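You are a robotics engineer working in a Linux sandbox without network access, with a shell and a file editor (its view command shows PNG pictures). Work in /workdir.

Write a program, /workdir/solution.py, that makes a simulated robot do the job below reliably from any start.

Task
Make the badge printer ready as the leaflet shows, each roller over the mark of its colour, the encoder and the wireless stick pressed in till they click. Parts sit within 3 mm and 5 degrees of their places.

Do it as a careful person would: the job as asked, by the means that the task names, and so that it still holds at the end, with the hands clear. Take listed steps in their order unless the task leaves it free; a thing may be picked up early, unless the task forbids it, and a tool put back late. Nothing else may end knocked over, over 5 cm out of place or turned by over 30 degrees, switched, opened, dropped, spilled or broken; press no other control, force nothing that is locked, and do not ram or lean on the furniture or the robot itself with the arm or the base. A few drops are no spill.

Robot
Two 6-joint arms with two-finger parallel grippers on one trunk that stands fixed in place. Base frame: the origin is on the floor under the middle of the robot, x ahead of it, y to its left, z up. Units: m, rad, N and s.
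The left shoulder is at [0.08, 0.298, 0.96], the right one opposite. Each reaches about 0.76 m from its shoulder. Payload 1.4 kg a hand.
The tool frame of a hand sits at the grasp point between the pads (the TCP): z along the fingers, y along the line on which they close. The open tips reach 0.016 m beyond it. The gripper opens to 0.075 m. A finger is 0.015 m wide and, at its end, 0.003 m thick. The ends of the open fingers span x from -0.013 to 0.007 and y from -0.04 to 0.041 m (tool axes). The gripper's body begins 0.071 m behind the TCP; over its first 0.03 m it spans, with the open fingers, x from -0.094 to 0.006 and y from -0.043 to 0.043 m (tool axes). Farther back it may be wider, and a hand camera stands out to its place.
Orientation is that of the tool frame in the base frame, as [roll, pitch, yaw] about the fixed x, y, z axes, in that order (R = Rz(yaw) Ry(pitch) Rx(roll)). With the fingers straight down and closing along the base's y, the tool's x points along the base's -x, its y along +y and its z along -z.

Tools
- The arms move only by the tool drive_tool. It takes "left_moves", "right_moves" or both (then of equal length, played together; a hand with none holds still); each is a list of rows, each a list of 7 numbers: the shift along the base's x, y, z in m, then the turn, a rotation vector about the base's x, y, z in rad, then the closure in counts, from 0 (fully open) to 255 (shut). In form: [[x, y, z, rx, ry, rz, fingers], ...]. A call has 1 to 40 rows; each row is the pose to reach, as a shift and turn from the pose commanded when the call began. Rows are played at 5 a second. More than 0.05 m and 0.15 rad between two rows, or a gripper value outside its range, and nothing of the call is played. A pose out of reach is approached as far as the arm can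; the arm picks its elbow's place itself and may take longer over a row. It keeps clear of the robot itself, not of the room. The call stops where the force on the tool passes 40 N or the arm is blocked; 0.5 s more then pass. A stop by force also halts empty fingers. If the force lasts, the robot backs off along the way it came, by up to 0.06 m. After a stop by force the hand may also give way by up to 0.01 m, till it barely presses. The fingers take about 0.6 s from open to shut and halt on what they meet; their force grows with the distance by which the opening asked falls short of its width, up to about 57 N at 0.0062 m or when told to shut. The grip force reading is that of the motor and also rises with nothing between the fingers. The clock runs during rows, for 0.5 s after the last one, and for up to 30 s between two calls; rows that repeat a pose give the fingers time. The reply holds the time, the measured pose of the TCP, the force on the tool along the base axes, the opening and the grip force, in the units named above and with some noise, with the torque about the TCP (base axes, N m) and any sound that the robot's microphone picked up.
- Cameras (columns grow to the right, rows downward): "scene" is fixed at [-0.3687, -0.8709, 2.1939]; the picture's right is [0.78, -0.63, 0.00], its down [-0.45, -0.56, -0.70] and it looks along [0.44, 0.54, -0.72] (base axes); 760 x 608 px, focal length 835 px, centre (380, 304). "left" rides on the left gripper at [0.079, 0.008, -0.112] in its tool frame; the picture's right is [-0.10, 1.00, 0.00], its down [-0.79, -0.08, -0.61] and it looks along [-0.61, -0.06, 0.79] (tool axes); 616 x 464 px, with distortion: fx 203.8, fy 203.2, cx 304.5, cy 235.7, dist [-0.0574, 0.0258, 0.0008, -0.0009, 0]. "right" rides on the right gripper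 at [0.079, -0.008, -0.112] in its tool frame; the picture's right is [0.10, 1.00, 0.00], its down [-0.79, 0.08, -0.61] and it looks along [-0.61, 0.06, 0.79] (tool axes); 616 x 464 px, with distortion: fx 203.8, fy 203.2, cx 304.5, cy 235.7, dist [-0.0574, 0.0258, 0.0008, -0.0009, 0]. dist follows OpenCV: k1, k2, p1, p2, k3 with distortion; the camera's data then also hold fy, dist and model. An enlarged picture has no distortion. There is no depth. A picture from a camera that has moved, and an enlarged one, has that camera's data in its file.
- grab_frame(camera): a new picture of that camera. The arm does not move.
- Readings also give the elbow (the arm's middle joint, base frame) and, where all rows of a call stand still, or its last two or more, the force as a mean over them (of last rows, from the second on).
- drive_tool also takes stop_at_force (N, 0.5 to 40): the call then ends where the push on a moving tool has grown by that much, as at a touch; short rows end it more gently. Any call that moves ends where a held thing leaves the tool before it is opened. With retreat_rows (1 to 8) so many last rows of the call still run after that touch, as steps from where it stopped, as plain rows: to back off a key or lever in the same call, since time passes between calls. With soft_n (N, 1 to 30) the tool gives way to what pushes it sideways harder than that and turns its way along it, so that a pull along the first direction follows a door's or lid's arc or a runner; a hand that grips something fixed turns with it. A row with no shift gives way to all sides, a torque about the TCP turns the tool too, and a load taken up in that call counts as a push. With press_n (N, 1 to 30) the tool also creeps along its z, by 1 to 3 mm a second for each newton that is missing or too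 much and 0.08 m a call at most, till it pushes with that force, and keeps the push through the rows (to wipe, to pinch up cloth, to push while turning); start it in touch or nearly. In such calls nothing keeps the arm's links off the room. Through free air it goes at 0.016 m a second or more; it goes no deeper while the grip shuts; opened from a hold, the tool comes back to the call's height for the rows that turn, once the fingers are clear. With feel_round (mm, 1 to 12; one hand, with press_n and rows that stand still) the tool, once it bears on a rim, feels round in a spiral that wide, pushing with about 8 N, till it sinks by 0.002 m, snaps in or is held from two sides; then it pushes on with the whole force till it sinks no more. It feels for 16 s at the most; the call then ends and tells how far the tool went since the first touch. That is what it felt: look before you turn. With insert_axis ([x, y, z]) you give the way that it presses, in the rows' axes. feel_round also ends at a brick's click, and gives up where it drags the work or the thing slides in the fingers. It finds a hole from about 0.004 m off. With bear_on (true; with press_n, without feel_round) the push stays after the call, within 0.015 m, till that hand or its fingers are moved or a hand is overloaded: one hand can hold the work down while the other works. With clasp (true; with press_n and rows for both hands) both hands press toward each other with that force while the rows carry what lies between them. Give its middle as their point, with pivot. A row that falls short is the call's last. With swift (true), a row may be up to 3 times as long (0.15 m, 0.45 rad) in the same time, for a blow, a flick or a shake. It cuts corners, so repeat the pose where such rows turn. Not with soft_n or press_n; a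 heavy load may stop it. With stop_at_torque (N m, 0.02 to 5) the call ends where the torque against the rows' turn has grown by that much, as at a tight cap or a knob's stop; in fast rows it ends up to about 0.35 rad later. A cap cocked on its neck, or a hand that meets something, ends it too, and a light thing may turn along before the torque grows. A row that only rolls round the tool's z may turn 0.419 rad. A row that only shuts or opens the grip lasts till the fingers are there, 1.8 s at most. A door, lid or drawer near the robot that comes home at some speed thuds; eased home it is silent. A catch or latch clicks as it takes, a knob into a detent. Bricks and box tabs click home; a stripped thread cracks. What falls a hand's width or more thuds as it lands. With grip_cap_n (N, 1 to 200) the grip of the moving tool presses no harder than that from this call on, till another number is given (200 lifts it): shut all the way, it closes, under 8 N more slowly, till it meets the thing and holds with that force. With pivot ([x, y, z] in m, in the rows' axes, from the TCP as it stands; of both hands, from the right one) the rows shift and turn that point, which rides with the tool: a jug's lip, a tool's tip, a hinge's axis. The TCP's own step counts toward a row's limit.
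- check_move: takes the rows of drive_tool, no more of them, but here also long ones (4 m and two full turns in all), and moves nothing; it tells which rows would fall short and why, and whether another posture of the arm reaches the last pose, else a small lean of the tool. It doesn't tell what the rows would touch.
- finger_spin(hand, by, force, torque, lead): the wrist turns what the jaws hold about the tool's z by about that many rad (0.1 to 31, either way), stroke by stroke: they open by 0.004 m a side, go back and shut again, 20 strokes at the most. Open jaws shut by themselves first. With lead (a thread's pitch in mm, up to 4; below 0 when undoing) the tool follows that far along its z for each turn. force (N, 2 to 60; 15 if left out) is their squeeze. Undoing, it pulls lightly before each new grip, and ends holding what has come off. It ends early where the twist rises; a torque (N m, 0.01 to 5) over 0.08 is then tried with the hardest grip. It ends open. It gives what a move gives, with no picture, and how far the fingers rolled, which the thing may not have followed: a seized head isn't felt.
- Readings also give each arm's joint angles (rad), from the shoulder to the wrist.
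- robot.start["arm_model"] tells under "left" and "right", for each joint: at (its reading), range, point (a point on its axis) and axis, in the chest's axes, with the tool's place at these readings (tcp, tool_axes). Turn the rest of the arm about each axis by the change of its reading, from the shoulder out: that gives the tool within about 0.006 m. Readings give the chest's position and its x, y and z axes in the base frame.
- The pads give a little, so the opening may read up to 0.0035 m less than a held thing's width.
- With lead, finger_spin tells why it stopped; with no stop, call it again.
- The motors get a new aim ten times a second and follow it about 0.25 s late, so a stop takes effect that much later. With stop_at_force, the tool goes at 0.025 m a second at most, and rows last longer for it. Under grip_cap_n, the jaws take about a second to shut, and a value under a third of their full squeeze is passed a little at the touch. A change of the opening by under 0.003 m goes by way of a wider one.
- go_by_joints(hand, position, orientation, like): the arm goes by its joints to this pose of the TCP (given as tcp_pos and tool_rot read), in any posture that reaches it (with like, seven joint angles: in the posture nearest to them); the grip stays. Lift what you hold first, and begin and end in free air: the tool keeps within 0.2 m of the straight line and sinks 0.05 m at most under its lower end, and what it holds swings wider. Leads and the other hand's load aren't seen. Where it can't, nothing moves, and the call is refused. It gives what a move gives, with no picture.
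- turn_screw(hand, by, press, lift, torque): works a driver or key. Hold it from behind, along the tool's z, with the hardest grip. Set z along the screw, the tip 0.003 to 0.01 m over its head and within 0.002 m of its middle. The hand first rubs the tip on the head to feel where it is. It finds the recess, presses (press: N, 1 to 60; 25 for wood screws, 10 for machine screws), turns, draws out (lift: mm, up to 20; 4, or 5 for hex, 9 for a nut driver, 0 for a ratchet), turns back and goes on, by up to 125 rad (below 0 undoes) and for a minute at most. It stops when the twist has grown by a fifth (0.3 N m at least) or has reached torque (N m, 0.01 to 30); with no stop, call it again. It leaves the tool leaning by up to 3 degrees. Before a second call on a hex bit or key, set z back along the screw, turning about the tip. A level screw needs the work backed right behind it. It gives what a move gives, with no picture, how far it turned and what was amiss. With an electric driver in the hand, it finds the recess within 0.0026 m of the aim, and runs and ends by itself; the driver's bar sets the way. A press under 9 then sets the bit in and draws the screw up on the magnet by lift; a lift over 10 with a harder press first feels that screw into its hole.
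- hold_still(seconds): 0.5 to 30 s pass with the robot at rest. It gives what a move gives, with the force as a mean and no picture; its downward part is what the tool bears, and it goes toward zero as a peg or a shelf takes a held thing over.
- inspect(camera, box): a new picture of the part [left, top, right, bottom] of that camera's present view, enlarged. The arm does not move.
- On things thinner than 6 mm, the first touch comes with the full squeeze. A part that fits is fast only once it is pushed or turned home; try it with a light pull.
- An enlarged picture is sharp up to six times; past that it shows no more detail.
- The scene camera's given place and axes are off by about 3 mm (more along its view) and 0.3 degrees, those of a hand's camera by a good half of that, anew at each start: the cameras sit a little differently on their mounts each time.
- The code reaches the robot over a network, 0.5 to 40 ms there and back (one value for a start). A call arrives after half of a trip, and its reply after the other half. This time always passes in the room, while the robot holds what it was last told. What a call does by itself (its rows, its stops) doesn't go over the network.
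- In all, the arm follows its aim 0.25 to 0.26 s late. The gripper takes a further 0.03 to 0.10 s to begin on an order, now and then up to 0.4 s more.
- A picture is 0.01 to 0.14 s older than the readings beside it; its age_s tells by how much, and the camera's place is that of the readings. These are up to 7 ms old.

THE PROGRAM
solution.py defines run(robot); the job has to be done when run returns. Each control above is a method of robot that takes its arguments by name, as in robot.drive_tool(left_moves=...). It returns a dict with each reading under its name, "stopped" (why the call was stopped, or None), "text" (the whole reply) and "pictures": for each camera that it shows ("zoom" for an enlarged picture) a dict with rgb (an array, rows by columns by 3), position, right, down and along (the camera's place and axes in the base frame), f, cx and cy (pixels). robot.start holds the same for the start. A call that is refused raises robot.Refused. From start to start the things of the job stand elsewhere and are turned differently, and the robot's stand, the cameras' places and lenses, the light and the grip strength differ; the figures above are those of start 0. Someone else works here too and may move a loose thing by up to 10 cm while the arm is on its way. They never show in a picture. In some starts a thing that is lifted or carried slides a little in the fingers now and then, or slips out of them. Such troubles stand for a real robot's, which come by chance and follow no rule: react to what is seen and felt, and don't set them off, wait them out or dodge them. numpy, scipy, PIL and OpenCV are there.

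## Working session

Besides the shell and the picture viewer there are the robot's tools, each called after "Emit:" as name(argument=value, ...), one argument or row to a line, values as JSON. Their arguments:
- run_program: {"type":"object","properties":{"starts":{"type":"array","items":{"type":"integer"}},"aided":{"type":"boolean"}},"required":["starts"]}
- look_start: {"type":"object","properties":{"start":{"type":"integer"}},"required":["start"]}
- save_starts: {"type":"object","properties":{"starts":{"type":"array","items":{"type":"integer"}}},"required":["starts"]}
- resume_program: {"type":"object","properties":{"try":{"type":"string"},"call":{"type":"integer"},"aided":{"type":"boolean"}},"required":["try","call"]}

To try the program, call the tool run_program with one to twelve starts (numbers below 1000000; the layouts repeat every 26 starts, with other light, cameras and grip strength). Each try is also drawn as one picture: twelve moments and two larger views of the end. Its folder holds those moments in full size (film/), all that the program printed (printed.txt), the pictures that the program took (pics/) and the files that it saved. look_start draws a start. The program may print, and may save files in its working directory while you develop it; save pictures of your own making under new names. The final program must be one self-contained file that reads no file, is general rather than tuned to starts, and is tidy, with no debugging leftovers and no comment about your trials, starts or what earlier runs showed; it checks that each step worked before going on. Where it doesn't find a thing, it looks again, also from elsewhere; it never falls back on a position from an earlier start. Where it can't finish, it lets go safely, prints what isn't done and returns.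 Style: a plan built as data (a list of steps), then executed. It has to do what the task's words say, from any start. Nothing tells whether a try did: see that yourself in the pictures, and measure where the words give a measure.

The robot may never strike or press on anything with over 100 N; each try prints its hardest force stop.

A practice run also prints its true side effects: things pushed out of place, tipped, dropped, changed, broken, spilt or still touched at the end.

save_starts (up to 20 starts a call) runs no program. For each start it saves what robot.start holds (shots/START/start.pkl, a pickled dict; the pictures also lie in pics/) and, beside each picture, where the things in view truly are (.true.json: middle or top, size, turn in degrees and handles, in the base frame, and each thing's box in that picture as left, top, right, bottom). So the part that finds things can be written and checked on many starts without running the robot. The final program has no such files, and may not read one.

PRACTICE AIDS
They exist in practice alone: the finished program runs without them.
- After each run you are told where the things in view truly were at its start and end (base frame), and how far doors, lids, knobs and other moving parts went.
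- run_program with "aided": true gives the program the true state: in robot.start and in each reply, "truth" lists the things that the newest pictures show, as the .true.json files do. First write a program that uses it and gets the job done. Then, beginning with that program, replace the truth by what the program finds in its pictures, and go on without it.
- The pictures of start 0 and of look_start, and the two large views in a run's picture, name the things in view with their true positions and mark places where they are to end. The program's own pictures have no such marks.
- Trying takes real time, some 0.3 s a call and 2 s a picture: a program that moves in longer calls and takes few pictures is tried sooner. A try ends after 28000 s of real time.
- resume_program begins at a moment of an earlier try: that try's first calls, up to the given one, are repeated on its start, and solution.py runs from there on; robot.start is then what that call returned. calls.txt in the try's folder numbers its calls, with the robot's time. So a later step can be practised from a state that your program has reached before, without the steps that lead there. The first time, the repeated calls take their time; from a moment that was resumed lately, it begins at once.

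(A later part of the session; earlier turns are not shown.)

```bash
cd /workdir/dev; cat src/f_plan.py src/f_shove.py
```

```text
# ---------------------------------------------------------------- choosing grasps

HALF_TURN = spin(2, np.pi)
DETOUR, AWKWARD, HANDY = 2.5, 4.0, 0.38
PICK_SPARES, PLACE_SPARES = (0.018, 0.012, 0.008), (0.009, 0.005, 0.003)
HAND_CORNERS = np.array([(-96, 43, -62), (-96, -43, -62), (100, 20, -112), (100, -20, -112), (0, 0, 16)]) * MM


def awkwardness(arm, tools, lift):
    """The cost of the arm's postures at some poses of the tool, and of lifting it from there."""
    steep, camera_low = -tools[..., 2, 2], -tools[..., 2, 0]
    fair = (steep > -0.1) & (np.min(tools[..., 2, :3] @ HAND_CORNERS.T, -1) + tools[..., 2, 3] > TABLE)
    cost = np.where(fair, 1.5 * (1 - steep) + np.clip(camera_low - 0.5, 0, None), np.inf)
    cost[fair] += np.maximum(*(strain(arm.joints_for(frame(UP * height) @ tools[fair])) for height in (0, lift)))
    return cost


def jaws(tools, skin):
    """Where the fingers of some tools would meet the skin of a part, along their y."""
    local = carry_each(inv(tools).astype(np.float32), skin) / MM
    x, y, z = np.moveaxis(local, -1, 0)
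    between = (z < FINGER[-1, 0] - 1) & (x < FINGER[-1, 2]) & (x > np.interp(z, FINGER[:, 0], FINGER[:, 1])) & (np.abs(y) < 38)
    return np.array([np.where(between, side * y, -99).max(1) for side in (1, -1)]) * MM


class Grasps:
    """Ways to grip a part, and their costs. Of each there is the tool's pose in the part's axes and the width
    between the pads, first as they meet it and then once it has turned flat against them."""

    def __init__(self, rows):
        self.met, self.met_widths, self.held, self.held_widths, self.costs = (np.array(column) for column in zip(*rows))

    @classmethod
    def of(cls, part, arms=()):
        """The grasps that meet a part's faces squarely, and slewed or banked ones that suit some arms where it is.

        Those cost more that are like a hold with which the part did not go in."""
        most = 90 if part.fell_at is None else 180
        tilts = spin(1, np.arange(-most, most + 1, 5) * DEG) @ np.diag([-1.0, 1, -1, 1]) @ frame(-PAD)
        rows = []
        for point, axis, width, cost, skews in part.holds:
            towards = spin(1, (axis == 2) * np.sign(point[0]) * np.pi / 2)
            squares = frame(point) @ towards @ spin(2, np.array([0, np.pi]) + (axis != 1) * np.pi / 2)[:, None]
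            held = (squares @ tilts).reshape(-1, 4, 4)
            rows += [(tool, width, tool, width, cost) for tool in held]
            if arms and skews:
                slews, banks = np.transpose(skews)[..., None, None]
                met = (squares @ spin(2, slews * DEG) @ spin(0, banks * DEG) @ tilts).reshape(-1, 4, 4)
                costs = np.repeat(cost + 0.8 + np.abs(slews) / 20 + np.abs(banks) / 8, len(held))
                totals = costs + np.min([awkwardness(arm, part.pose @ met, LIFT) for arm in arms], 0)
                chosen = np.argsort(totals)[:min(np.isfinite(totals).sum(), 600)]
                rows += [(met[k] @ frame((0, (a - b) / 2, 0)), max(round(a + b, 3), width) + 0.001, held[k % len(held)], width, costs[k])
                         for k, a, b in zip(chosen, *jaws(met[chosen], part.shape.skin(point, 0.05)))
                         if 0.8 * width < a + b < FULL_GAP - 0.007]
        grasps = cls(rows)
        for bad in part.bad_holds:
            grasps.costs += DETOUR * np.exp(-norm(np.abs(grasps.held[:, :3, 2]) - np.abs(bad[2, :3]), axis=1) / 0.5)
        return grasps


class Station:
    """A pose at which an arm takes or leaves a part, and what each grasp costs there; at a seat, how far the part falls."""

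    def __init__(self, arm, part, grasps, pose, obstacles, taking, cost=0.0, drop=None):
        self.arm, self.part, self.grasps, self.pose, self.obstacles, self.drop = arm, part, grasps, pose, obstacles, drop
        if taking:
            self.tools, self.widths, self.spares, self.own = pose @ grasps.met, grasps.met_widths, PICK_SPARES, [(part.shape, pose)]
        else:
            self.tools, self.widths, self.spares, self.own = pose @ grasps.held, grasps.held_widths, PLACE_SPARES, []
        self.costs = cost + awkwardness(arm, self.tools, LIFT if drop is None else part.guide + 0.012 - drop)
        self.gaps, self.under = np.zeros(len(self.costs)), np.zeros(len(self.costs), bool)

    def roofed(self, chosen, gap):
        """Whether the part lies over a fingertip in some grasps, so that the hand cannot come and go from above."""
        eye = self.pose[:3, 3] + 3 * UP
        rays = carry_each(self.tools[chosen], PAD + np.outer((0.5, -0.5), (0, gap, 0))).reshape(-1, 3) - eye
        return np.any((cast([(self.part.shape, self.pose)], eye, unit(rays))[0] < norm(rays, axis=1)).reshape(-1, 2), 1)

    def examine(self, chosen):
        """Adds the cost of crowding to some grasps, and settles how wide their fingers open."""
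        chosen = chosen[(self.gaps[chosen] == 0) & np.isfinite(self.costs[chosen])]
        for width in set(self.widths[chosen]):
            some = chosen[self.widths[chosen] == width]
            gaps, joints = np.minimum(width + np.array(self.spares), FULL_GAP), self.arm.joints_for(self.tools[some])
            shares = np.minimum([self.arm.room(joints, gap, self.obstacles + self.own) for gap in gaps],
                                self.arm.room(joints, width, self.obstacles))
            tried = np.where(shares > 0.25, 4 * (1 - shares) ** 2, np.inf) + 0.15 * np.arange(len(gaps))[:, None]
            self.under[some] = self.roofed(some, gaps[0] + 0.003)
            self.costs[some] += tried.min(0) + np.where(self.under[some], 1.0 if self.drop else np.inf, 0)
            self.gaps[some] = gaps[tried.argmin(0)]


class Move:
    """One carrying of a part between two stations, with the grasp that suits both best."""

    def __init__(self, source, target, bound=np.inf):
        self.source, self.target, self.arm, grasps = source, target, source.arm, source.grasps
        while True:
            costs = grasps.costs + source.costs + target.costs
            order = np.argsort(costs)[:20]
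            best, self.cost = order[0], costs[order[0]]
            if self.cost >= bound:
                self.cost = np.inf
                break
            if source.gaps[best] and target.gaps[best]:
                break
            order = order[costs[order] < bound]
            source.examine(order)
            target.examine(order[np.isfinite(source.costs[order])])
        self.met, self.held, self.gap = grasps.met[best], grasps.held[best], source.gaps[best]
        self.met_width, self.held_width = grasps.met_widths[best], grasps.held_widths[best]


def best_move(sources, targets, bound=np.inf):
    best = None
    for source in sources:
        for target in targets:
            if target.arm is source.arm:
                move = Move(source, target, bound)
                if move.cost < bound:
                    best, bound = move, move.cost
    return best


def move_to(sources, spot, bound=np.inf):
    return best_move(sources, [Station(s.arm, s.part, s.grasps, spot, s.obstacles, False) for s in sources], bound)


def seat_stations(arms, part, grasps, obstacles):
    """The part at its seat, either way round, or a little above to be let fall into it."""
    return [Station(arm, part, grasps, shifted(part.seat() @ lean @ flip, UP * drop), obstacles, False, 0.3 * rank + leaning, drop)
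            for rank, drop in enumerate(part.drops) for leaning, lean in enumerate(part.leans)
            for arm in arms for flip in (np.eye(4), HALF_TURN)]


def freedom(part, poses, things, ground, caution=1.0):
    """For poses on the table, all in one stance, the share of its wanted room that a part has; none far from the other things."""
    low, high = part.shape.low, part.shape.high
    outline = np.array(list(product(*(np.linspace(a, b, int((b - a) / 0.02) + 2) for a, b in zip(low, high)))))
    heights = carry(poses[0], outline)[:, 2]
    outlines = carry_each(poses, outline[heights < heights.min() + MM]) + UP * 1.002
    blocks = [(thing.bulk, shifted(thing.pose, UP)) for thing in things if thing is not part]
    edge = cv2.convexHull(ground.astype(np.float32))[:, 0]
    inward = unit((np.roll(edge, -1, 0) - edge) @ [[0, 1], [-1, 0]])
    among = np.all(outlines.mean(1)[:, :2] @ inward.T - np.sum(edge * inward, 1) > 0.6 * caution * norm(high[:2]), 1)
    return np.where(among, room(outlines, 0.0, 0.018 * caution, blocks), -np.inf)


def free_spots(part, things, ground, stances=None):
    """Poses among some points known to be on the table where a part can be set down."""
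    places = list(product(*(np.arange(low, high, 0.025) for low, high in zip(ground.min(0), ground.max(0)))))
    found = []
    for stance in stances or part.stances:
        height = TABLE - part.bottom(stance)
        poses = np.array([frame((x, y, height)) for x, y in places])[:, None] @ spin(2, np.arange(16) * np.pi / 8) @ stance
        poses = poses.reshape(-1, 4, 4)
        found.append(poses[freedom(part, poses, things, ground) >= 1])
    return np.concatenate(found)


def plan_move(part, arms, things, ground, far_ahead=True):
    """The best move toward the seat: straight there, or to a spot on the table for a new grasp."""
    others = [thing for thing in things if thing is not part]
    obstacles = [(thing.shape, thing.pose) for thing in others]
    best, bound = None, np.inf
    square, spots = Grasps.of(part), free_spots(part, others, ground)
    for askew in (False, True):
        grasps = Grasps.of(part, arms) if askew else square
        sources = [Station(arm, part, grasps, part.pose, obstacles, True) for arm in arms]
        best = best_move(sources, seat_stations(arms, part, grasps, obstacles), bound) or best
        bound = best.cost if best else np.inf
        if bound > DETOUR + 0.5:
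            seats = seat_stations(arms, part, square, obstacles)
            best = detour(part, sources, seats, obstacles, spots, bound) or best
        bound = best.cost if best else np.inf
        if bound < AWKWARD:
            break
    if best is None and far_ahead:
        moved = copy(part)
        for moved.pose in handy_spots(part, sources, spots):
            move = move_to(sources, moved.pose)
            if move and plan_move(moved, arms, others, ground, False):
                return move
    return best


def distances(poses, arms):
    """How far out some poses are from the nearest shoulder."""
    return np.min([norm(poses[:, :2, 3] - arm.shoulder[:2, 3], axis=1) for arm in arms], 0)


def handy_spots(part, sources, spots):
    """A few spots within easy reach to which a part may be taken, in each of its stances by turns."""
    costs = hope(sources, spots) + 10 * np.abs(distances(spots, [source.arm for source in sources]) - HANDY)
    spots = spots[np.argsort(costs)[:np.isfinite(costs).sum()]]
    kinds = [spots[spots[:, 2, :3] @ stance[2, :3] > 0.9][::25] for stance in part.stances]
    return [kind[k] for k in range(12) for kind in kinds if k < len(kind)][:12]


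def hope(stations, spots):
    """For each of some spots, the least cost that a move between it and one of the stations may have."""
    least, grasps = np.full(len(spots), np.inf), stations[0].grasps
    for arm in dict.fromkeys(station.arm for station in stations):
        own = [station for station in stations if station.arm is arm]
        for station in own:
            station.examine(np.argsort(grasps.costs + station.costs)[:1500])
        costs = grasps.costs + np.min([np.where(station.gaps, station.costs, np.inf) for station in own], 0)
        order = np.argsort(costs)[:np.isfinite(costs).sum()]
        firsts = np.unique(np.round(grasps.held[order, :3, :3], 2) + 0.0, axis=0, return_index=True)[1]
        for k in order[np.sort(firsts)[:70]]:
            least = np.minimum(least, costs[k] + awkwardness(arm, spots @ grasps.held[k], LIFT))
    return least


def detour(part, sources, seats, obstacles, spots, bound):
    """The best move to one of some spots from which the part can go on to its seat; its cost is that of both."""
    extra = DETOUR + 0.5 * norm(spots[:, :3, 3] - part.pose[:3, 3], axis=1)
    hopes, best = extra + hope(seats, spots), None
    spots, extra, hopes = (column[hopes < bound] for column in (spots, extra, hopes))
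    hopes += hope(sources, spots)
    for count, n in enumerate(np.argsort(hopes)[:400]):
        if hopes[n] >= bound - count / 200:
            break
        onward = best_move([Station(source.arm, part, seats[0].grasps, spots[n], obstacles, True)
                            for source in sources], seats, bound - extra[n])
        there = onward and move_to(sources, spots[n], bound - extra[n] - onward.cost)
        if there:
            best = there
            best.cost = bound = extra[n] + there.cost + onward.cost
    return best


def roomy_spot(arm, things, ground):
    """A pose like that of the part in a hand, at a handy place with much room around it."""
    part = arm.held
    spots = free_spots(part, things, ground)
    rooms = np.min([thing.block.gap(carry(inv(thing.pose), spots[:, :3, 3])) for thing in things if thing is not part], 0)
    costs = np.abs(distances(spots, [arm]) - HANDY) - 4 * np.minimum(rooms, 0.07 + part.shape.radius)
    return frame(spots[costs.argmin(), :3, 3], part.pose[:3, :3]) if len(spots) else part.pose


def plan_release(arm, things, ground, wanted, to_seat):
    """Where an arm can best leave a part as it holds it: at the seat if asked to, or else on the table near a pose.

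    A part that has swung in the fingers may be set down on its edge, with the hand as it was when it took it."""
    part = arm.held
    present, first = (Grasps([(inv(hold), arm.gap) * 2 + (0.0,)]) for hold in (arm.hold, arm.first_hold))
    obstacles = [(thing.shape, thing.pose) for thing in things if thing is not part]

    def best(stations):
        for station in stations:
            station.examine(np.zeros(1, int))
        return min((station for station in stations if np.isfinite(station.costs[0])), key=lambda s: s.costs[0], default=None)

    def on_table(grasps):
        spots = free_spots(part, things, ground)
        costs = 10 * norm(spots[:, :2, 3] - wanted[:2, 3], axis=1) + 3 * norm(spots[:, :3, :3] - wanted[:3, :3], axis=(1, 2))
        order = np.argsort(costs + awkwardness(arm, spots @ grasps.held[0], LIFT))[:200]
        return best([Station(arm, part, grasps, spots[n], obstacles, False, costs[n]) for n in order])

    return to_seat and best(seat_stations([arm], part, present, obstacles)) or on_table(present) or on_table(first)


# ---------------------------------------------------------------- shoving what no grasp reaches

STAND_OFF, INSET, FRICTION, DRAG = 0.008, 0.0065, 0.35, 4.0
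EASY, HARD, FAR = 3.5, 12.0, 0.67
# Up to the first lean the pads touch a part's top; beyond it the smooth backs of the fingers do, which often skid.
DRAG_LEANS = np.radians([44.5, 71])
FINGER_EDGES = np.array([(np.interp(z, FINGER[:, 0], FINGER[:, k]), side * np.interp(z, FINGER[:, 0], FINGER[:, 4]), z)
                         for z in range(-30, 17, 2) for k in (1, 2) for side in (1, -1)]) * MM
LEANINGS = np.array([hand_rotation(*np.radians(angles))
                     for angles in product(range(-45, 46, 15), range(0, 71, 2), (-113, -95, -65, -30, 0, 30, 65, 95, 113))])


def can_take(part, pose, grasps, arms, obstacles, bound):
    """Whether a part can be taken at a pose for less than some cost."""
    for arm in arms:
        station = Station(arm, part, grasps, pose, obstacles, True)
        costs = grasps.costs + station.costs
        order = np.argsort(costs)[:np.sum(costs < bound)]
        for chosen in np.split(order, (20, 200)):
            station.examine(chosen)
            if np.any(grasps.costs[chosen] + station.costs[chosen] < bound):
                return True
    return False


def footprint(part):
    """The half widths of a part as it lies."""
    return carry(part.stance(), part.shape.corners).max(0) * (1, 1, 0)


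class Shove:
    """A straight stroke of the shut fingers, whose tips press on a part's top or reach down its side.

    It is given in level axes and kept in the part's own."""

    def __init__(self, part, point, way, depth=0.0, risk=0.0):
        stance, start = part.stance(), -unit(way) * STAND_OFF if depth else UP * 0.003
        poses, lever = [np.eye(4)], point * (1, 1, 0)
        hindrance = norm(footprint(part)) * (1 if depth else 1 + 0.12 * DRAG / part.weight)
        for _ in range(6):
            step = way @ poses[-1][:3, :3] / 6
            twist = np.cross(lever, step) / (lever @ lever + hindrance ** 2)
            poses.append(poses[-1] @ nudge(np.r_[step - np.cross(twist, lever), twist]))
        self.point, self.way, self.start = carry(inv(stance), point), way @ stance[:3, :3], start @ stance[:3, :3]
        self.poses, self.depth, self.risk = inv(stance) @ poses @ stance, depth, risk

    @classmethod
    def of(cls, part):
        """Drags that do not tip a part, and pushes where its sides are high enough."""
        def height(point):
            return max(1 - cast([(part.shape, part.stance())], point + UP, -UP[None])[0][0], 0)

        half, axes, found = footprint(part), np.eye(3), []
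        points = [axes[half.argmax()] * share * half.max() for share in (0.4, -0.4)]
        points += [(half - INSET) * (x, y, 0) for x, y in product((0, 1, -1), repeat=2)]
        for point, way in product(points, spin(2, np.arange(12) * np.pi / 6)[:, :3, 0]):
            bearing = point * DRAG / (DRAG + part.weight) + 1.6 * FRICTION * height(point) * way
            if height(point) and np.all(np.abs(bearing)[:2] < half[:2]):
                risk = np.sum((0.006 / (half - np.abs(point))[:2]) ** 3)
                found += [cls(part, point + UP * height(point), length * way, 0.0, risk) for length in (0.03, 0.07)]
        for axis, side, share in product((0, 1), (1, -1), (0, 0.7, -0.7)):
            point = axes[axis] * side * half[axis] + axes[1 - axis] * share * half[1 - axis]
            top = height(point * 0.98)
            if top > 0.015:
                found.append(cls(part, point + UP * 0.008, -side * axes[axis] * min(1.5 * half.max(), 0.04), top - 0.008))
        return found

    def best_tool(self, part, pose, arms, obstacles, lean):
        """The cost, the arm and the pose of its tool, in the part's axes, that suit the stroke best."""
        at, before, way = carry(pose, self.point), pose[:3, :3] @ self.start, pose[:3, :3] @ self.way
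        leanings, options = LEANINGS if self.depth else LEANINGS[-LEANINGS[:, 2, 2] > np.cos(lean)], []
        for arm in arms:
            outward = at - arm.shoulder[:3, 3]
            tools = np.tile(np.eye(4), (len(leanings), 1, 1))
            tools[:, :3, :3] = turn(UP * np.arctan2(outward[1], outward[0])) @ leanings
            points = carry_each(tools, FINGER_EDGES)
            lowest = points[..., 2].min(1)
            heights = points[..., 2] - lowest[:, None]
            lead = np.where(heights < self.depth, points @ unit(way), -1) if self.depth else -heights
            touching = lead > lead.max(1)[:, None] - MM
            tools[:, :3, 3] = at - np.c_[np.sum(points * touching[..., None], 1)[:, :2] / touching.sum(1)[:, None], lowest]
            costs = np.maximum(*(awkwardness(arm, frame(shift) @ tools, LIFT) for shift in (before, way)))
            level = heights[:, FINGER_EDGES[:, 2] < -0.009].min(1) < 0.006
            costs[tools[:, :3, 2] @ unit(way) < -0.3 if self.depth else level] = np.inf
            shares = np.ones(len(tools))
            for shift, own in ((before, [(part.shape, pose)]), (way, []), (way / 2, []), (0 * way, [])):
                fair = np.isfinite(costs) & (shares > 0.1)
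                if fair.any():
                    joints = arm.joints_for(frame(shift) @ tools[fair])
                    shares[fair] = np.minimum(shares[fair], arm.room(joints, 0, obstacles + own))
            costs = np.where(shares > 0.1, costs + 10 * (1 - shares) ** 2, np.inf)
            options.append((costs.min(), arm, inv(pose) @ tools[costs.argmin()]))
        return min(options, key=lambda option: option[0])


def plan_shove(part, arms, things, ground, later, lean):
    """The first of the fewest and surest shoves that leave a part easy to take among the obstacles of a later time."""
    def strokes(poses, goals):
        turns = np.arcsin(np.minimum(np.abs((poses[:, :3, :3] @ stance[0, :3]) @ (goals[:, :3, :3] @ stance[1, :3]).T), 1))
        return np.hypot(norm(poses[:, None, :3, 3] - goals[:, :3, 3], axis=-1) / 0.04, turns / 0.25).min(1)

    def easy(pose):
        return can_take(part, pose, grasps, arms, later, EASY)

    if np.abs(part.pose[2, :3]).max() < 0.99 or part.bottom(part.pose) > TABLE + 0.004:
        return None
    stance, grasps, shoves = part.stance(), Grasps.of(part), Shove.of(part)
    spots = free_spots(part, things, ground, [stance])
    spots = spots[spots[:, :3, :3] @ stance[0, :3] @ part.pose[:3, :3] @ stance[0, :3] > -0.01]
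    goals = np.array(list(islice(filter(easy, spots[np.argsort(strokes(spots, part.pose[None]))[:800]]), 25)))
    if not len(goals) or not shoves:
        return None
    obstacles = [(thing.shape, thing.pose) for thing in things if thing is not part]
    paths, queue, steps, seen = np.array([shove.poses for shove in shoves]), [], [], set()

    def enqueue(rank, *step):
        heappush(queue, (rank, len(steps)))
        steps.append(step)

    def branch(pose, cost, first):
        ends = pose @ paths[:, -1]
        shares = freedom(part, (pose @ paths).reshape(-1, 4, 4), things, ground, 0.4).reshape(len(paths), -1)
        free = shares[:, 2:].min(1) >= max(shares[0, 0] - 0.1, -0.5)
        beyond = np.clip(distances(ends, arms) - FAR, 0, None) / 0.03
        for k, rest in zip(np.flatnonzero(free), strokes(ends[free], goals)):
            spent = cost + 1 + beyond[k] + shoves[k].risk + (0 if shoves[k].depth else 0.5 * part.skids)
            enqueue(spent + 2 * rest, spent, pose, shoves[k], first, False)

    branch(part.pose, 0, None)
    for _ in range(4000):
        if not queue:
            break
        rank, number = heappop(queue)
        cost, pose, shove, first, tried = steps[number]
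        end = pose @ shove.poses[-1]
        cell = tuple(np.round(np.r_[end[:2, 3] / 0.015, heading(end @ inv(stance)) / 0.12]))
        if cell in seen:
            continue
        if not tried:
            effort, arm, tool = shove.best_tool(part, pose, arms, obstacles, lean)
            if np.isfinite(effort):
                enqueue(rank + effort / 4, cost + effort / 4, pose, shove, first or (shove, arm, tool), True)
        elif easy(end):
            return first
        else:
            seen.add(cell)
            branch(end, cost, first)
    return None
```

```bash
cd /workdir/dev; cat src/e_motion.py src/b_arm.py
```

```text
# ---------------------------------------------------------------- what is known, and how well

JITTER = spread(0.15, 0.08)


class Belief:
    """The doubts about the arms' errors and about the things' poses, as one covariance."""

    def __init__(self):
        self.covariance, self.slots = np.zeros((0, 0)), {}

    def renew(self, member, covariance):
        """Gives a member a doubt of its own, unrelated to the others."""
        if member not in self.slots:
            size = len(self.covariance)
            self.slots[member] = np.arange(size, size + len(covariance))
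            self.covariance = np.pad(self.covariance, (0, len(covariance)))
        self.fade(member, 0.0, covariance)

    def fade(self, member, keep, covariance):
        """Keeps a share of a member's last unknowns, and adds new doubt to them."""
        slots = self.slots[member][-len(covariance):]
        self.covariance[slots] *= np.reshape(keep, (-1, 1))
        self.covariance[:, slots] *= keep
        self.covariance[np.ix_(slots, slots)] += covariance

    def tie(self, thing, carrier):
        """Adds to a thing's doubt that of the thing which carries it."""
        mixing = np.eye(len(self.covariance))
        mixing[np.ix_(self.slots[thing], self.slots[carrier])] = adjoint(inv(thing.pose) @ carrier.pose)
        self.covariance = mixing @ self.covariance @ mixing.T

    def effects(self, arm, pose, thing=None):
        """How the unknowns move a pose, or the thing at it, in its own axes, as an arm's camera sees it."""
        rows = np.zeros((6, len(self.covariance)))
        rows[:, self.slots[arm]] = -adjoint(inv(pose)) @ arm.effects()
        if thing:
            rows[:, self.slots[thing]] = np.eye(6)
        return rows

    def doubt(self, arm, pose, thing=None):
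        rows = self.effects(arm, pose, thing)
        return rows @ self.covariance @ rows.T + JITTER

    def learn(self, arm, thing, fit):
        """Takes in a fit that began from the present pose and doubt of a thing."""
        doubt = self.doubt(arm, thing.pose, thing)
        gain = self.covariance @ self.effects(arm, thing.pose, thing).T @ inv(doubt)
        self.covariance -= gain @ (doubt - inv(inv(doubt) + fit.information)) @ gain.T
        self.covariance = (self.covariance + self.covariance.T) / 2
        seen, noise = inv(arm.tool) @ fit.pose, JITTER @ inv(doubt) @ offset(thing.pose, fit.pose)
        for rest in (0, noise):
            step = gain @ (offset(thing.pose, arm.tool @ seen) - rest)
            for member, slots in self.slots.items():
                member.correct(step[slots])


# ---------------------------------------------------------------- moving an arm

# Each joint sticks until its aim leads by some angle, and its link has some play against its motor.
STICKING = np.array([0.48, 1.55, 0.95, 0.75, 0.85, 0.9]) * DEG
PLAY = np.array([0.13, 0.06, 0.06, 0.07, 0.12, 0.08]) * DEG
SCATTER = np.array([0.1, 0.2, 0.22, 0.16, 0.14, 0.16]) * DEG
LEAST_STEP = 0.1 * DEG
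STIFFNESS = np.array([80.0, 80, 80, 11, 11, 11])
FOLDED = np.array([50, 0, 100, 68, 0, 0]) * DEG
LEAST_BEND, LEANS = 16 * DEG, np.arange(0, 30, 0.25) * DEG
LEFT_OVER = spread(0.9, 0.22)
GRIP_FORCE = 30
LIFT = 0.035


def directions(steps):
    """The way that each joint goes in each step; a run too short to be made counts as standing still."""
    runs = np.cumsum(np.diff(steps >= 0, axis=0, prepend=True), axis=0)
    totals = np.array([np.bincount(run, step)[run] for run, step in zip(runs.T, steps.T)]).T
    return np.sign(totals) * (np.abs(totals) > LEAST_STEP)


class Trouble(Exception):
    """Something did not come off, but may be tried again."""


class Lost(Trouble):
    """A part is neither in the hand nor where it should be."""


class Stuck(Exception):
    """There is no way to go on."""


class Arm:
    """An arm with its camera. Joint angles are those of the links, short of their constant errors."""

    def __init__(self, robot, name, belief):
        self.robot, self.name, self.side, self.belief = robot, name, SIDES[name], belief
        self.shoulder = frame(SHOULDER * (1, self.side, 1))
        self.aim = self.reading(robot.start)
        self.motors = postures(self.side, self.aim)
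        self.lens, self.grey = robot.start["pictures"][name], None
        self.mount = inv(self.aim) @ camera_pose(self.lens)
        self.sticking, self.sag = STICKING.copy(), np.zeros(6)
        self.gap = self.opening = self.grip = FULL_GAP
        self.held = self.hold = self.first_hold = self.hold_doubt = self.lack = None
        self.heard, self.angles, self.adrift = "", robot.start[name + "_joint angles"], False
        # Six errors each: the shoulder's pose, the joints' zeros, what is left at the tool, the links' play.
        self.errors = np.zeros(24)
        belief.renew(self, np.diag(np.r_[np.diag(spread(4, 0.5)), np.full(6, 2 * DEG) ** 2, np.diag(LEFT_OVER), PLAY ** 2]))
        self.correct(0)

    def call(self, control, **arguments):
        try:
            return getattr(self.robot, control)(**arguments)
        except self.robot.Refused as refusal:
            raise Trouble(f"{control} was refused: {refusal}") from refusal

    def reading(self, reply):
        return frame(reply[self.name + "_tcp_pos"], from_angles(reply[self.name + "_tool_rot"]))

    def correct(self, step):
        self.errors += step
        self.root = self.shoulder @ nudge(self.errors[:6]) @ inv(self.shoulder)
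        self.joints = self.motors + self.errors[18:]
        self.tool = self.frames(self.joints)[-1]
        if self.held:
            self.held.pose = self.tool @ self.hold

    def frames(self, joints):
        frames = [self.root @ pose for pose in links(self.side, joints + self.errors[6:12])]
        return frames[:6] + [frames[6] @ nudge(self.errors[12:18])]

    def joints_for(self, tools):
        return postures(self.side, inv(self.root) @ tools @ inv(nudge(self.errors[12:18]))) - self.errors[6:12]

    def effects(self):
        frames = self.frames(self.joints)
        return np.c_[adjoint(self.shoulder), twists(frames), adjoint(frames[-1]), twists(frames)]

    def take_in(self, reply, brisk=False):
        """Follows the readings. The further the arm has gone, the less is known about its small errors."""
        motors = postures(self.side, self.reading(reply))
        keep = np.repeat([np.exp(-norm(motors - self.motors) / (60 * DEG)), 0.0 if brisk else 0.65], 6)
        self.errors[12:] *= keep
        self.belief.fade(self, keep, np.diag((1 - keep ** 2) * np.r_[np.diag(LEFT_OVER), PLAY ** 2]))
        self.motors, self.gap = motors, max(reply[self.name + "_finger_gap"], 0.0)
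        self.heard, self.angles = self.heard + reply["text"], reply[self.name + "_joint angles"]
        self.correct(0)

    # -- seeing

    def body(self):
        return [(fingers(round(self.gap / MM)), self.tool), (HAND_BODY, self.tool)]

    def picture(self, box):
        picture = self.call("inspect", camera=self.name, box=[int(v) for v in box])["pictures"]["zoom"]
        return View(picture, self.tool @ self.mount, self.grey)

    def picture_of(self, points, margin=12):
        """An enlarged picture that holds some points."""
        local = carry(inv(self.tool @ self.mount), points)
        slopes = local[:, :2] / np.maximum(local[:, 2:], 0.03)
        pixels = slopes * self.lens["f"] + (self.lens["cx"], self.lens["cy"])
        size = np.array(self.lens["rgb"].shape[1::-1])
        low, high = np.clip([pixels.min(0) - margin, pixels.max(0) + margin], 0.1 * size, 0.9 * size)
        half = max(np.max((high - low) / size), 0.18) * size / 2
        middle = np.clip((low + high) / 2, half, size - half)
        return self.picture([*(middle - half), *(middle + half)])

    def find_fingers(self):
        """Finds out how the camera sits on the hand."""
        shape = fingers(round(self.gap / MM))
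        view = self.picture_of(carry(self.tool, shape.corners[shape.corners[:, 2] > -0.02]), 25)
        fit = align([view], shape, self.tool, 2 * spread(1.7, 0.05), [(HAND_BODY, self.tool)])
        if fit.quality > 0.25:
            self.mount = inv(fit.pose) @ self.tool @ self.mount

    # -- keeping clear

    def room(self, joints, gap, obstacles, load=None, least=0.0):
        """For some postures, the share of their wanted room that the hand, its load, the wrist and the forearm have."""
        frames, hand = self.frames(joints), hand_balls(round(gap / MM))
        if load is not None:
            hand = np.r_[hand, np.c_[load, np.zeros((len(load), 2))]]
        pieces = {6: hand, 3: WRIST_BALLS, 2: FOREARM_BALLS}
        points = np.concatenate([carry_each(frames[link], balls[:, :3]) for link, balls in pieces.items()], -2)
        balls = np.concatenate(list(pieces.values()))
        return room(points, balls[:, 3], np.maximum(balls[:, 4], least), obstacles)

    def reach(self, tool):
        """The posture for a pose of the tool, which leans outward if that is needed to keep the elbow bent."""
        place, joints = tool[:3, 3], self.joints_for(tool)
        if joints[2] < LEAST_BEND:
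            axis = unit(np.cross(self.shoulder[:3, 3] - place, tool[:3, :3] @ TOOL_OFFSET))
            leaning = self.joints_for(np.array([frame(place, turn(lean * axis) @ tool[:3, :3]) for lean in LEANS]))
            joints = leaning[np.argmax(np.minimum(leaning[:, 2], LEAST_BEND))]
        return np.clip(joints, JOINT_LOW + 2.5 * DEG, JOINT_HIGH - 2.5 * DEG)

    def line(self, start, end):
        """Postures along a straight line of the tool."""
        way = np.r_[end[:3, 3] - start[:3, 3], unturn(end[:3, :3] @ start[:3, :3].T)]
        shares = np.linspace(0, 1, int(norm(way[:3]) / 0.005) + 2)
        return np.array([self.reach(frame(start[:3, 3] + s * way[:3], turn(s * way[3:]) @ start[:3, :3])) for s in shares])

    def travel(self, goal, obstacles):
        """Goes up, across and down to a pose of the tool, no higher than it takes to keep clear."""
        if self.adrift:
            self.find_aim()
        load = carry(self.hold, self.held.outline) if self.held else None
        gap = max(self.gap, self.opening)
        points = np.r_[hand_balls(round(gap / MM))[:, :3], np.zeros((0, 3)) if load is None else load]
        routes = []
        for level, fold in [(z, 0) for z in np.arange(0.77, 0.94, 0.02)] + [(z, f) for z in (0.86, 0.92, 1.0) for f in (0, 0.3, 0.6, 1)]:
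            up, down = (self.line(pose, shifted(pose, UP * max(level - carry(pose, points)[:, 2].min(), 0)))
                        for pose in (self.tool, goal))
            stops = np.array([up[-1], up[-1], down[-1], down[-1]])
            stops[1:3, 1:5] += fold * (FOLDED[1:5] - stops[1:3, 1:5])
            across = np.concatenate([np.linspace(a, b, int(norm(b - a) / 0.04) + 2) for a, b in zip(stops, stops[1:])])
            routes.append((self.room(across, gap, obstacles, load, 0.025).min(), np.r_[up, across, down[::-1]]))
            if routes[-1][0] >= 1:
                break
        share, route = max(routes, key=lambda option: option[0])
        if share < 0.1:
            raise Trouble("there is no free way")
        self.follow(route, 0.028)
        self.adapt()

    def fold(self, obstacles):
        folded = FOLDED * (self.side, 1, 1, 1, 1, 1)
        if norm(self.joints - folded) > 0.1:
            self.travel(self.frames(folded)[-1], obstacles)

    # -- driving

    def go_to(self, pose):
        """Goes through free air to a pose as the readings give it."""
        self.call("go_by_joints", hand=self.name, position=pose[:3, 3].tolist(), orientation=to_angles(pose),
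                  like=list(self.angles))
        self.aim, self.adrift = pose, False
        self.take_in(self.call("hold_still", seconds=0.8), brisk=True)

    def find_aim(self):
        """A stop leaves the motors' aim unknown; this sets it anew, a little higher up."""
        self.follow(self.line(self.tool, shifted(self.tool, UP * LIFT)), 0.008)
        with suppress(Trouble):
            self.go_to(self.aim)

    def drive(self, aims, brisk=False, **options):
        """Plays aims for the motors, in as many rows and calls as that takes."""
        poses = [self.aim]
        for pose in links(self.side, np.array(aims))[-1]:
            start, way = poses[-1], offset(poses[-1], pose)
            count = int(max(norm(way[:3]) / 0.045, norm(way[3:]) / 0.12)) + 1
            poses += [start @ nudge(way * k / count) for k in range(1, count)] + [pose]
        closure = int(round(255 * (1 - self.opening / FULL_GAP)))
        poses = poses[1:]
        while poses:
            rows = np.array([[*(pose[:3, 3] - self.aim[:3, 3]), *unturn(pose[:3, :3] @ self.aim[:3, :3].T)] for pose in poses[:40]])
            rows = rows[np.maximum.accumulate(norm(rows[:, 3:], axis=1)) < 2.0]
            reply = self.call("drive_tool", **{self.name + "_moves": [row + [closure] for row in rows.tolist()]}, **options)
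            self.aim, poses = poses[len(rows) - 1], poses[len(rows):]
            if reply["stopped"]:
                self.aim, self.adrift, poses, brisk = self.reading(reply), True, [], True
            self.take_in(reply, brisk)
        if self.held and (self.gap < 0.5 * self.grip or "left the tool" in reply["text"]):
            raise Lost("it slipped out of the fingers")
        if reply["stopped"]:
            raise Trouble(reply["stopped"])

    def bearing(self, joints, force):
        """The lead of the aim with which the hand's load, or else its pads, can push with some force."""
        frames = self.frames(joints)
        point = carry(frames[-1] @ self.hold, self.held.shape.middle) if self.held else carry(frames[-1], PAD)
        return twists(frames).T @ np.r_[force, np.cross(point, force)] / STIFFNESS

    def follow(self, route, pace, push=None, urge=0.0):
        """Goes along postures at some metres a row, leading each joint by its friction, and relaxes there.

        It may push with some force at the end. Tells by how much each joint fell short."""
        places = links(self.side, route)[-1][:, :3, 3]
        lengths = np.maximum(norm(np.diff(places, axis=0), axis=1), 0.25 * norm(np.diff(route, axis=0), axis=1))
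        marks = np.r_[0, np.cumsum(lengths + 1e-9)]
        count = int(marks[-1] / pace + 2 + 2 * (marks[-1] > 2 * pace))
        speeds = np.minimum(np.minimum(np.arange(1, count + 1) / 2, np.arange(count, 0, -1) ** 1.5 / 6), 1)
        path = np.array([np.interp(np.cumsum(speeds) / speeds.sum() * marks[-1], marks, joint) for joint in route.T]).T
        ways = directions(np.diff(path, axis=0, prepend=[self.joints]))
        motors, aims = self.motors, []
        for joints, way in zip(path, ways):
            motors = np.where(way, joints - self.errors[18:], motors)
            reach = norm((links(self.side, joints)[-1] - self.shoulder)[:2, 3])
            rest = motors + self.sag - (0, 0.6 * DEG * reach, 0, 0, 0, 0)
            if self.held:
                rest = rest + self.bearing(joints, UP * self.held.weight)
            aims.append(rest + way * (self.sticking * (1, 0.3 + 1.72 * reach, 1, 1, 1, 1) + urge))
        aims += aims[-1:] * 2
        if push is not None:
            aims += [aims[-1] + share * self.bearing(path[-1], push) for share in (0.3, 0.6, 0.85, 1, 1, 1, 0.5)]
        self.drive(aims + [rest], pace > 0.015)
        short = np.clip((motors - self.motors) * ways[-1], -0.6 * DEG, 0.6 * DEG)
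        self.lack = (short + urge * np.abs(ways[-1]), ways[-1], pace < 0.015)
        return short

    def adapt(self):
        """Learns friction and sag from the last move, which met nothing."""
        needed, way, slow = self.lack
        self.sag = np.clip(self.sag + 0.2 * needed * way, -0.6 * DEG, 0.6 * DEG)
        self.sticking = np.clip(self.sticking + 0.15 * needed * slow, 0.6 * STICKING, 1.6 * STICKING)

    def glide(self, goal):
        self.follow(self.line(self.tool, goal), 0.008)
        self.adapt()

    def drag(self, goal, force):
        """Glides to a pose while the fingertips push with some force."""
        sag, self.sag = self.sag, self.sag + self.bearing(self.joints, force)
        try:
            self.follow(self.line(self.tool, goal), 0.004)
        finally:
            self.sag = sag

    def motions(self, focus):
        """How each joint moves a frame on the tool, in that frame's axes."""
        return adjoint(inv(self.tool @ focus)) @ twists(self.frames(self.joints))

    def settle(self, goal, focus, measure, tries=4):
        """Brings a frame on the tool near a pose, by some measure of the miss, moving as few joints as will do."""
        urge = np.zeros(6)
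        for _ in range(tries):
            miss, effects = measure @ offset(self.tool @ focus, goal), measure @ self.motions(focus)
            options = []
            for chosen in product((0, 1), repeat=6):
                used = effects * chosen
                step = np.linalg.solve(used.T @ used + np.eye(6) / (4 * DEG) ** 2, used.T @ miss)
                if np.all(np.abs(step[np.flatnonzero(chosen)]) > LEAST_STEP):
                    options.append((np.sum((miss - used @ step) ** 2) + np.sum((used * SCATTER) ** 2), step))
            step = min(options, key=lambda option: option[0])[1]
            if norm(miss) < 1 or not step.any():
                break
            urge += 0.35 * self.follow(np.array([self.joints, self.joints + step]), 0.005, urge=urge)
            self.adapt()

    def set_fingers(self, opening):
        self.opening = opening
        self.drive([postures(self.side, self.aim)] * (3 if opening else 7), grip_cap_n=GRIP_FORCE)


# ---------------------------------------------------------------- the arms

SIDES = {"left": 1, "right": -1}
SHOULDER = np.array([0.06, 0.3, 0.96])
SHOULDER_OFFSET, UPPER_ARM, FOREARM, WRIST = 0.02, 0.264, 0.2523, 0.074
TOOL_OFFSET = np.array([0.044, 0.0, 0.1664])
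# Joint angles are counted from the arm that stands straight up, about these axes.
JOINT_AXES = (2, 1, 1, 1, 0, 2)
JOINT_LOW = np.array([-2.58, -1.536, 0.0, -1.295, -1.536, -2.059])
JOINT_HIGH = np.array([2.58, 2.059, 2.814, 1.776, 1.536, 2.059])
FULL_GAP = 0.075
PAD = np.array([0.5, 0.0, 10.5]) * MM


def spin(axis, angles):
    """Poses turned by some angles about one of the axes."""
    i, j = (axis + 1) % 3, (axis + 2) % 3
    poses = np.tile(np.eye(4), np.shape(angles) + (1, 1))
    poses[..., i, i] = poses[..., j, j] = np.cos(angles)
    poses[..., j, i], poses[..., i, j] = np.sin(angles), -np.sin(angles)
    return poses


def links(side, joints):
    """The frames behind each of the six joints, and that of the tool."""
    steps = (SHOULDER * (1, side, 1), (SHOULDER_OFFSET, 0, 0), (0, 0, UPPER_ARM),
             (0, 0, FOREARM), (0, 0, WRIST), (0, 0, 0))
    pose, frames = np.eye(4), []
    for k, (step, axis) in enumerate(zip(steps, JOINT_AXES)):
        pose = pose @ frame(step) @ spin(axis, joints[..., k])
        frames.append(pose)
    return frames + [pose @ frame(TOOL_OFFSET)]


def twists(frames):
    """The six-vectors by which the joints move the hand, in the axes of the room."""
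    return np.array([adjoint(pose)[:, 3 + axis] for pose, axis in zip(frames, JOINT_AXES)]).T


def postures(side, poses):
    """Joint angles for tool poses; out of reach, the elbow is straight."""
    r, place = poses[..., :3, :3], poses[..., :3, 3]
    wrist = place - r @ TOOL_OFFSET - SHOULDER * (1, side, 1)
    swing = np.arctan2(wrist[..., 1], wrist[..., 0])
    outward = np.stack([np.cos(swing), np.sin(swing), 0 * swing], -1)
    across = np.cross(UP, outward)
    lean = np.sum(r[..., 2] * across, -1)
    link = unit(r[..., 2] - lean[..., None] * across)
    hub = wrist - WRIST * link
    out, height = np.sum(hub * outward, -1) - SHOULDER_OFFSET, hub[..., 2]
    cosine = (out ** 2 + height ** 2 - UPPER_ARM ** 2 - FOREARM ** 2) / (2 * UPPER_ARM * FOREARM)
    bend = np.arccos(np.clip(cosine, -1, 1))
    lift = np.arctan2(out, height) - np.arctan2(FOREARM * np.sin(bend), UPPER_ARM + FOREARM * np.cos(bend))
    pitch = np.arctan2(np.sum(link * outward, -1), link[..., 2]) % (2 * np.pi)
    x0 = np.cross(across, link)
    roll = np.arctan2(np.sum(r[..., 0] * np.cross(r[..., 2], x0), -1), np.sum(r[..., 0] * x0, -1))
    return np.stack([swing, lift, bend, pitch - lift - bend, -np.arcsin(np.clip(lean, -1, 1)), roll], -1)


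def strain(joints):
    """The cost of postures near a joint's end or at full stretch; infinite where too near."""
    room = np.minimum(joints - JOINT_LOW, JOINT_HIGH - joints) / DEG
    least, easy = np.array([5, 5, 18, 5, 5, 5]), np.array([15, 15, 48, 15, 15, 15])
    cost = np.clip((easy - room) / (easy - least), 0, None) ** 2 @ (1, 1, 4, 1, 1, 1)
    return np.where(np.all(room > least, -1), cost, np.inf)


def hand_rotation(yaw, tilt, roll=0.0):
    """The tool's axes, with the fingers leaning toward yaw by tilt; unless it is rolled, the camera looks that way."""
    return turn((0, 0, yaw)) @ turn((0, -tilt, 0)) @ np.diag([-1.0, 1.0, -1.0]) @ turn((0, 0, roll))


def from_angles(angles):
    roll, pitch, yaw = angles
    return turn((0, 0, yaw)) @ turn((0, pitch, 0)) @ turn((roll, 0, 0))


def to_angles(r):
    return [float(np.arctan2(r[2, 1], r[2, 2])), float(-np.arcsin(np.clip(r[2, 0], -1, 1))),
            float(np.arctan2(r[1, 0], r[0, 0]))]


# Cuts through a shut finger, from the root to the tip: z, the bounds in x, the bounds in y (mm).
FINGER = np.array([(-62, -94, 6, 4, 25), (-51, -56, 5.6, 4, 25.2), (-10.5, -29.4, 6.5, 0.9, 7.3), (16, -5.1, 6, 0, 2.9)])
HAND_BODY = Shape([box((-96, 8), 62, (-88, -50), "black"), rod(2, (-44, 0), 30, (-200, -88), "black", 8)])


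@lru_cache(maxsize=None)
def fingers(gap_mm):
    """The outer parts of both fingers at an opening."""
    def cut(row, side):
        _, x0, x1, y0, y1 = row
        return [(x, side * (y + gap_mm / 2)) for x, y in ((x0, y0), (x1, y0), (x1, y1), (x0, y1))]
    shape = Shape([Solid(cut(a, side), 2, (a[0], b[0]), "black", taper=cut(b, side))
                   for a, b in zip(FINGER[1:], FINGER[2:]) for side in (1, -1)])
    heights = shape.edges[:, [2, 5]]
    shape.edges = shape.edges[(np.ptp(heights, axis=1) > 0.1 * MM) | (heights[:, 0] > 0.015)]
    return shape


@lru_cache(maxsize=None)
def hand_balls(gap_mm):
    """Balls that outline the hand: place in the tool's axes, radius, and the room each should have."""
    balls = []
    for z in (16, 13, 10, 7, 4, 1, -2, -5, -8, -11, -19, -28, -39, -51, -57):
        x0, x1, *faces = (np.interp(z, FINGER[:, 0], FINGER[:, k]) for k in range(1, 5))
        for x in np.linspace(x0, x1, 3 + (z < 5) + (z < -15)):
            balls += [(x, side * (y + gap_mm / 2), z, 0, 2.5 + 0.05 * (16 - z)) for y in faces for side in (1, -1)]
    half = max(43, 25 + gap_mm / 2)
    balls += [(x, y, z, 0, 8) for x in np.linspace(-96, 8, 5) for y in np.linspace(-half, half, 5) for z in (-62, -88)]
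    balls += [(x, 0, -121, 7, 8) for x in (10, 35, 60)] + [(86, y, -121, 16, 9) for y in (-9, 9)]
    balls += [(-44, 0, -105, 32, 10), (-44, 0, -135, 32, 10), (-44, 0, -166, 42, 12)]
    return np.array(balls) * MM


WRIST_BALLS = np.array([(-55, 0, 74, 31, 12), (-76, 0, 74, 31, 12), (-70, 0, 50, 31, 12)]) * MM
FOREARM_BALLS = np.array([(0, 0, FOREARM * share, 0.036, 0.015) for share in (0.4, 0.6, 0.8, 1)])
```

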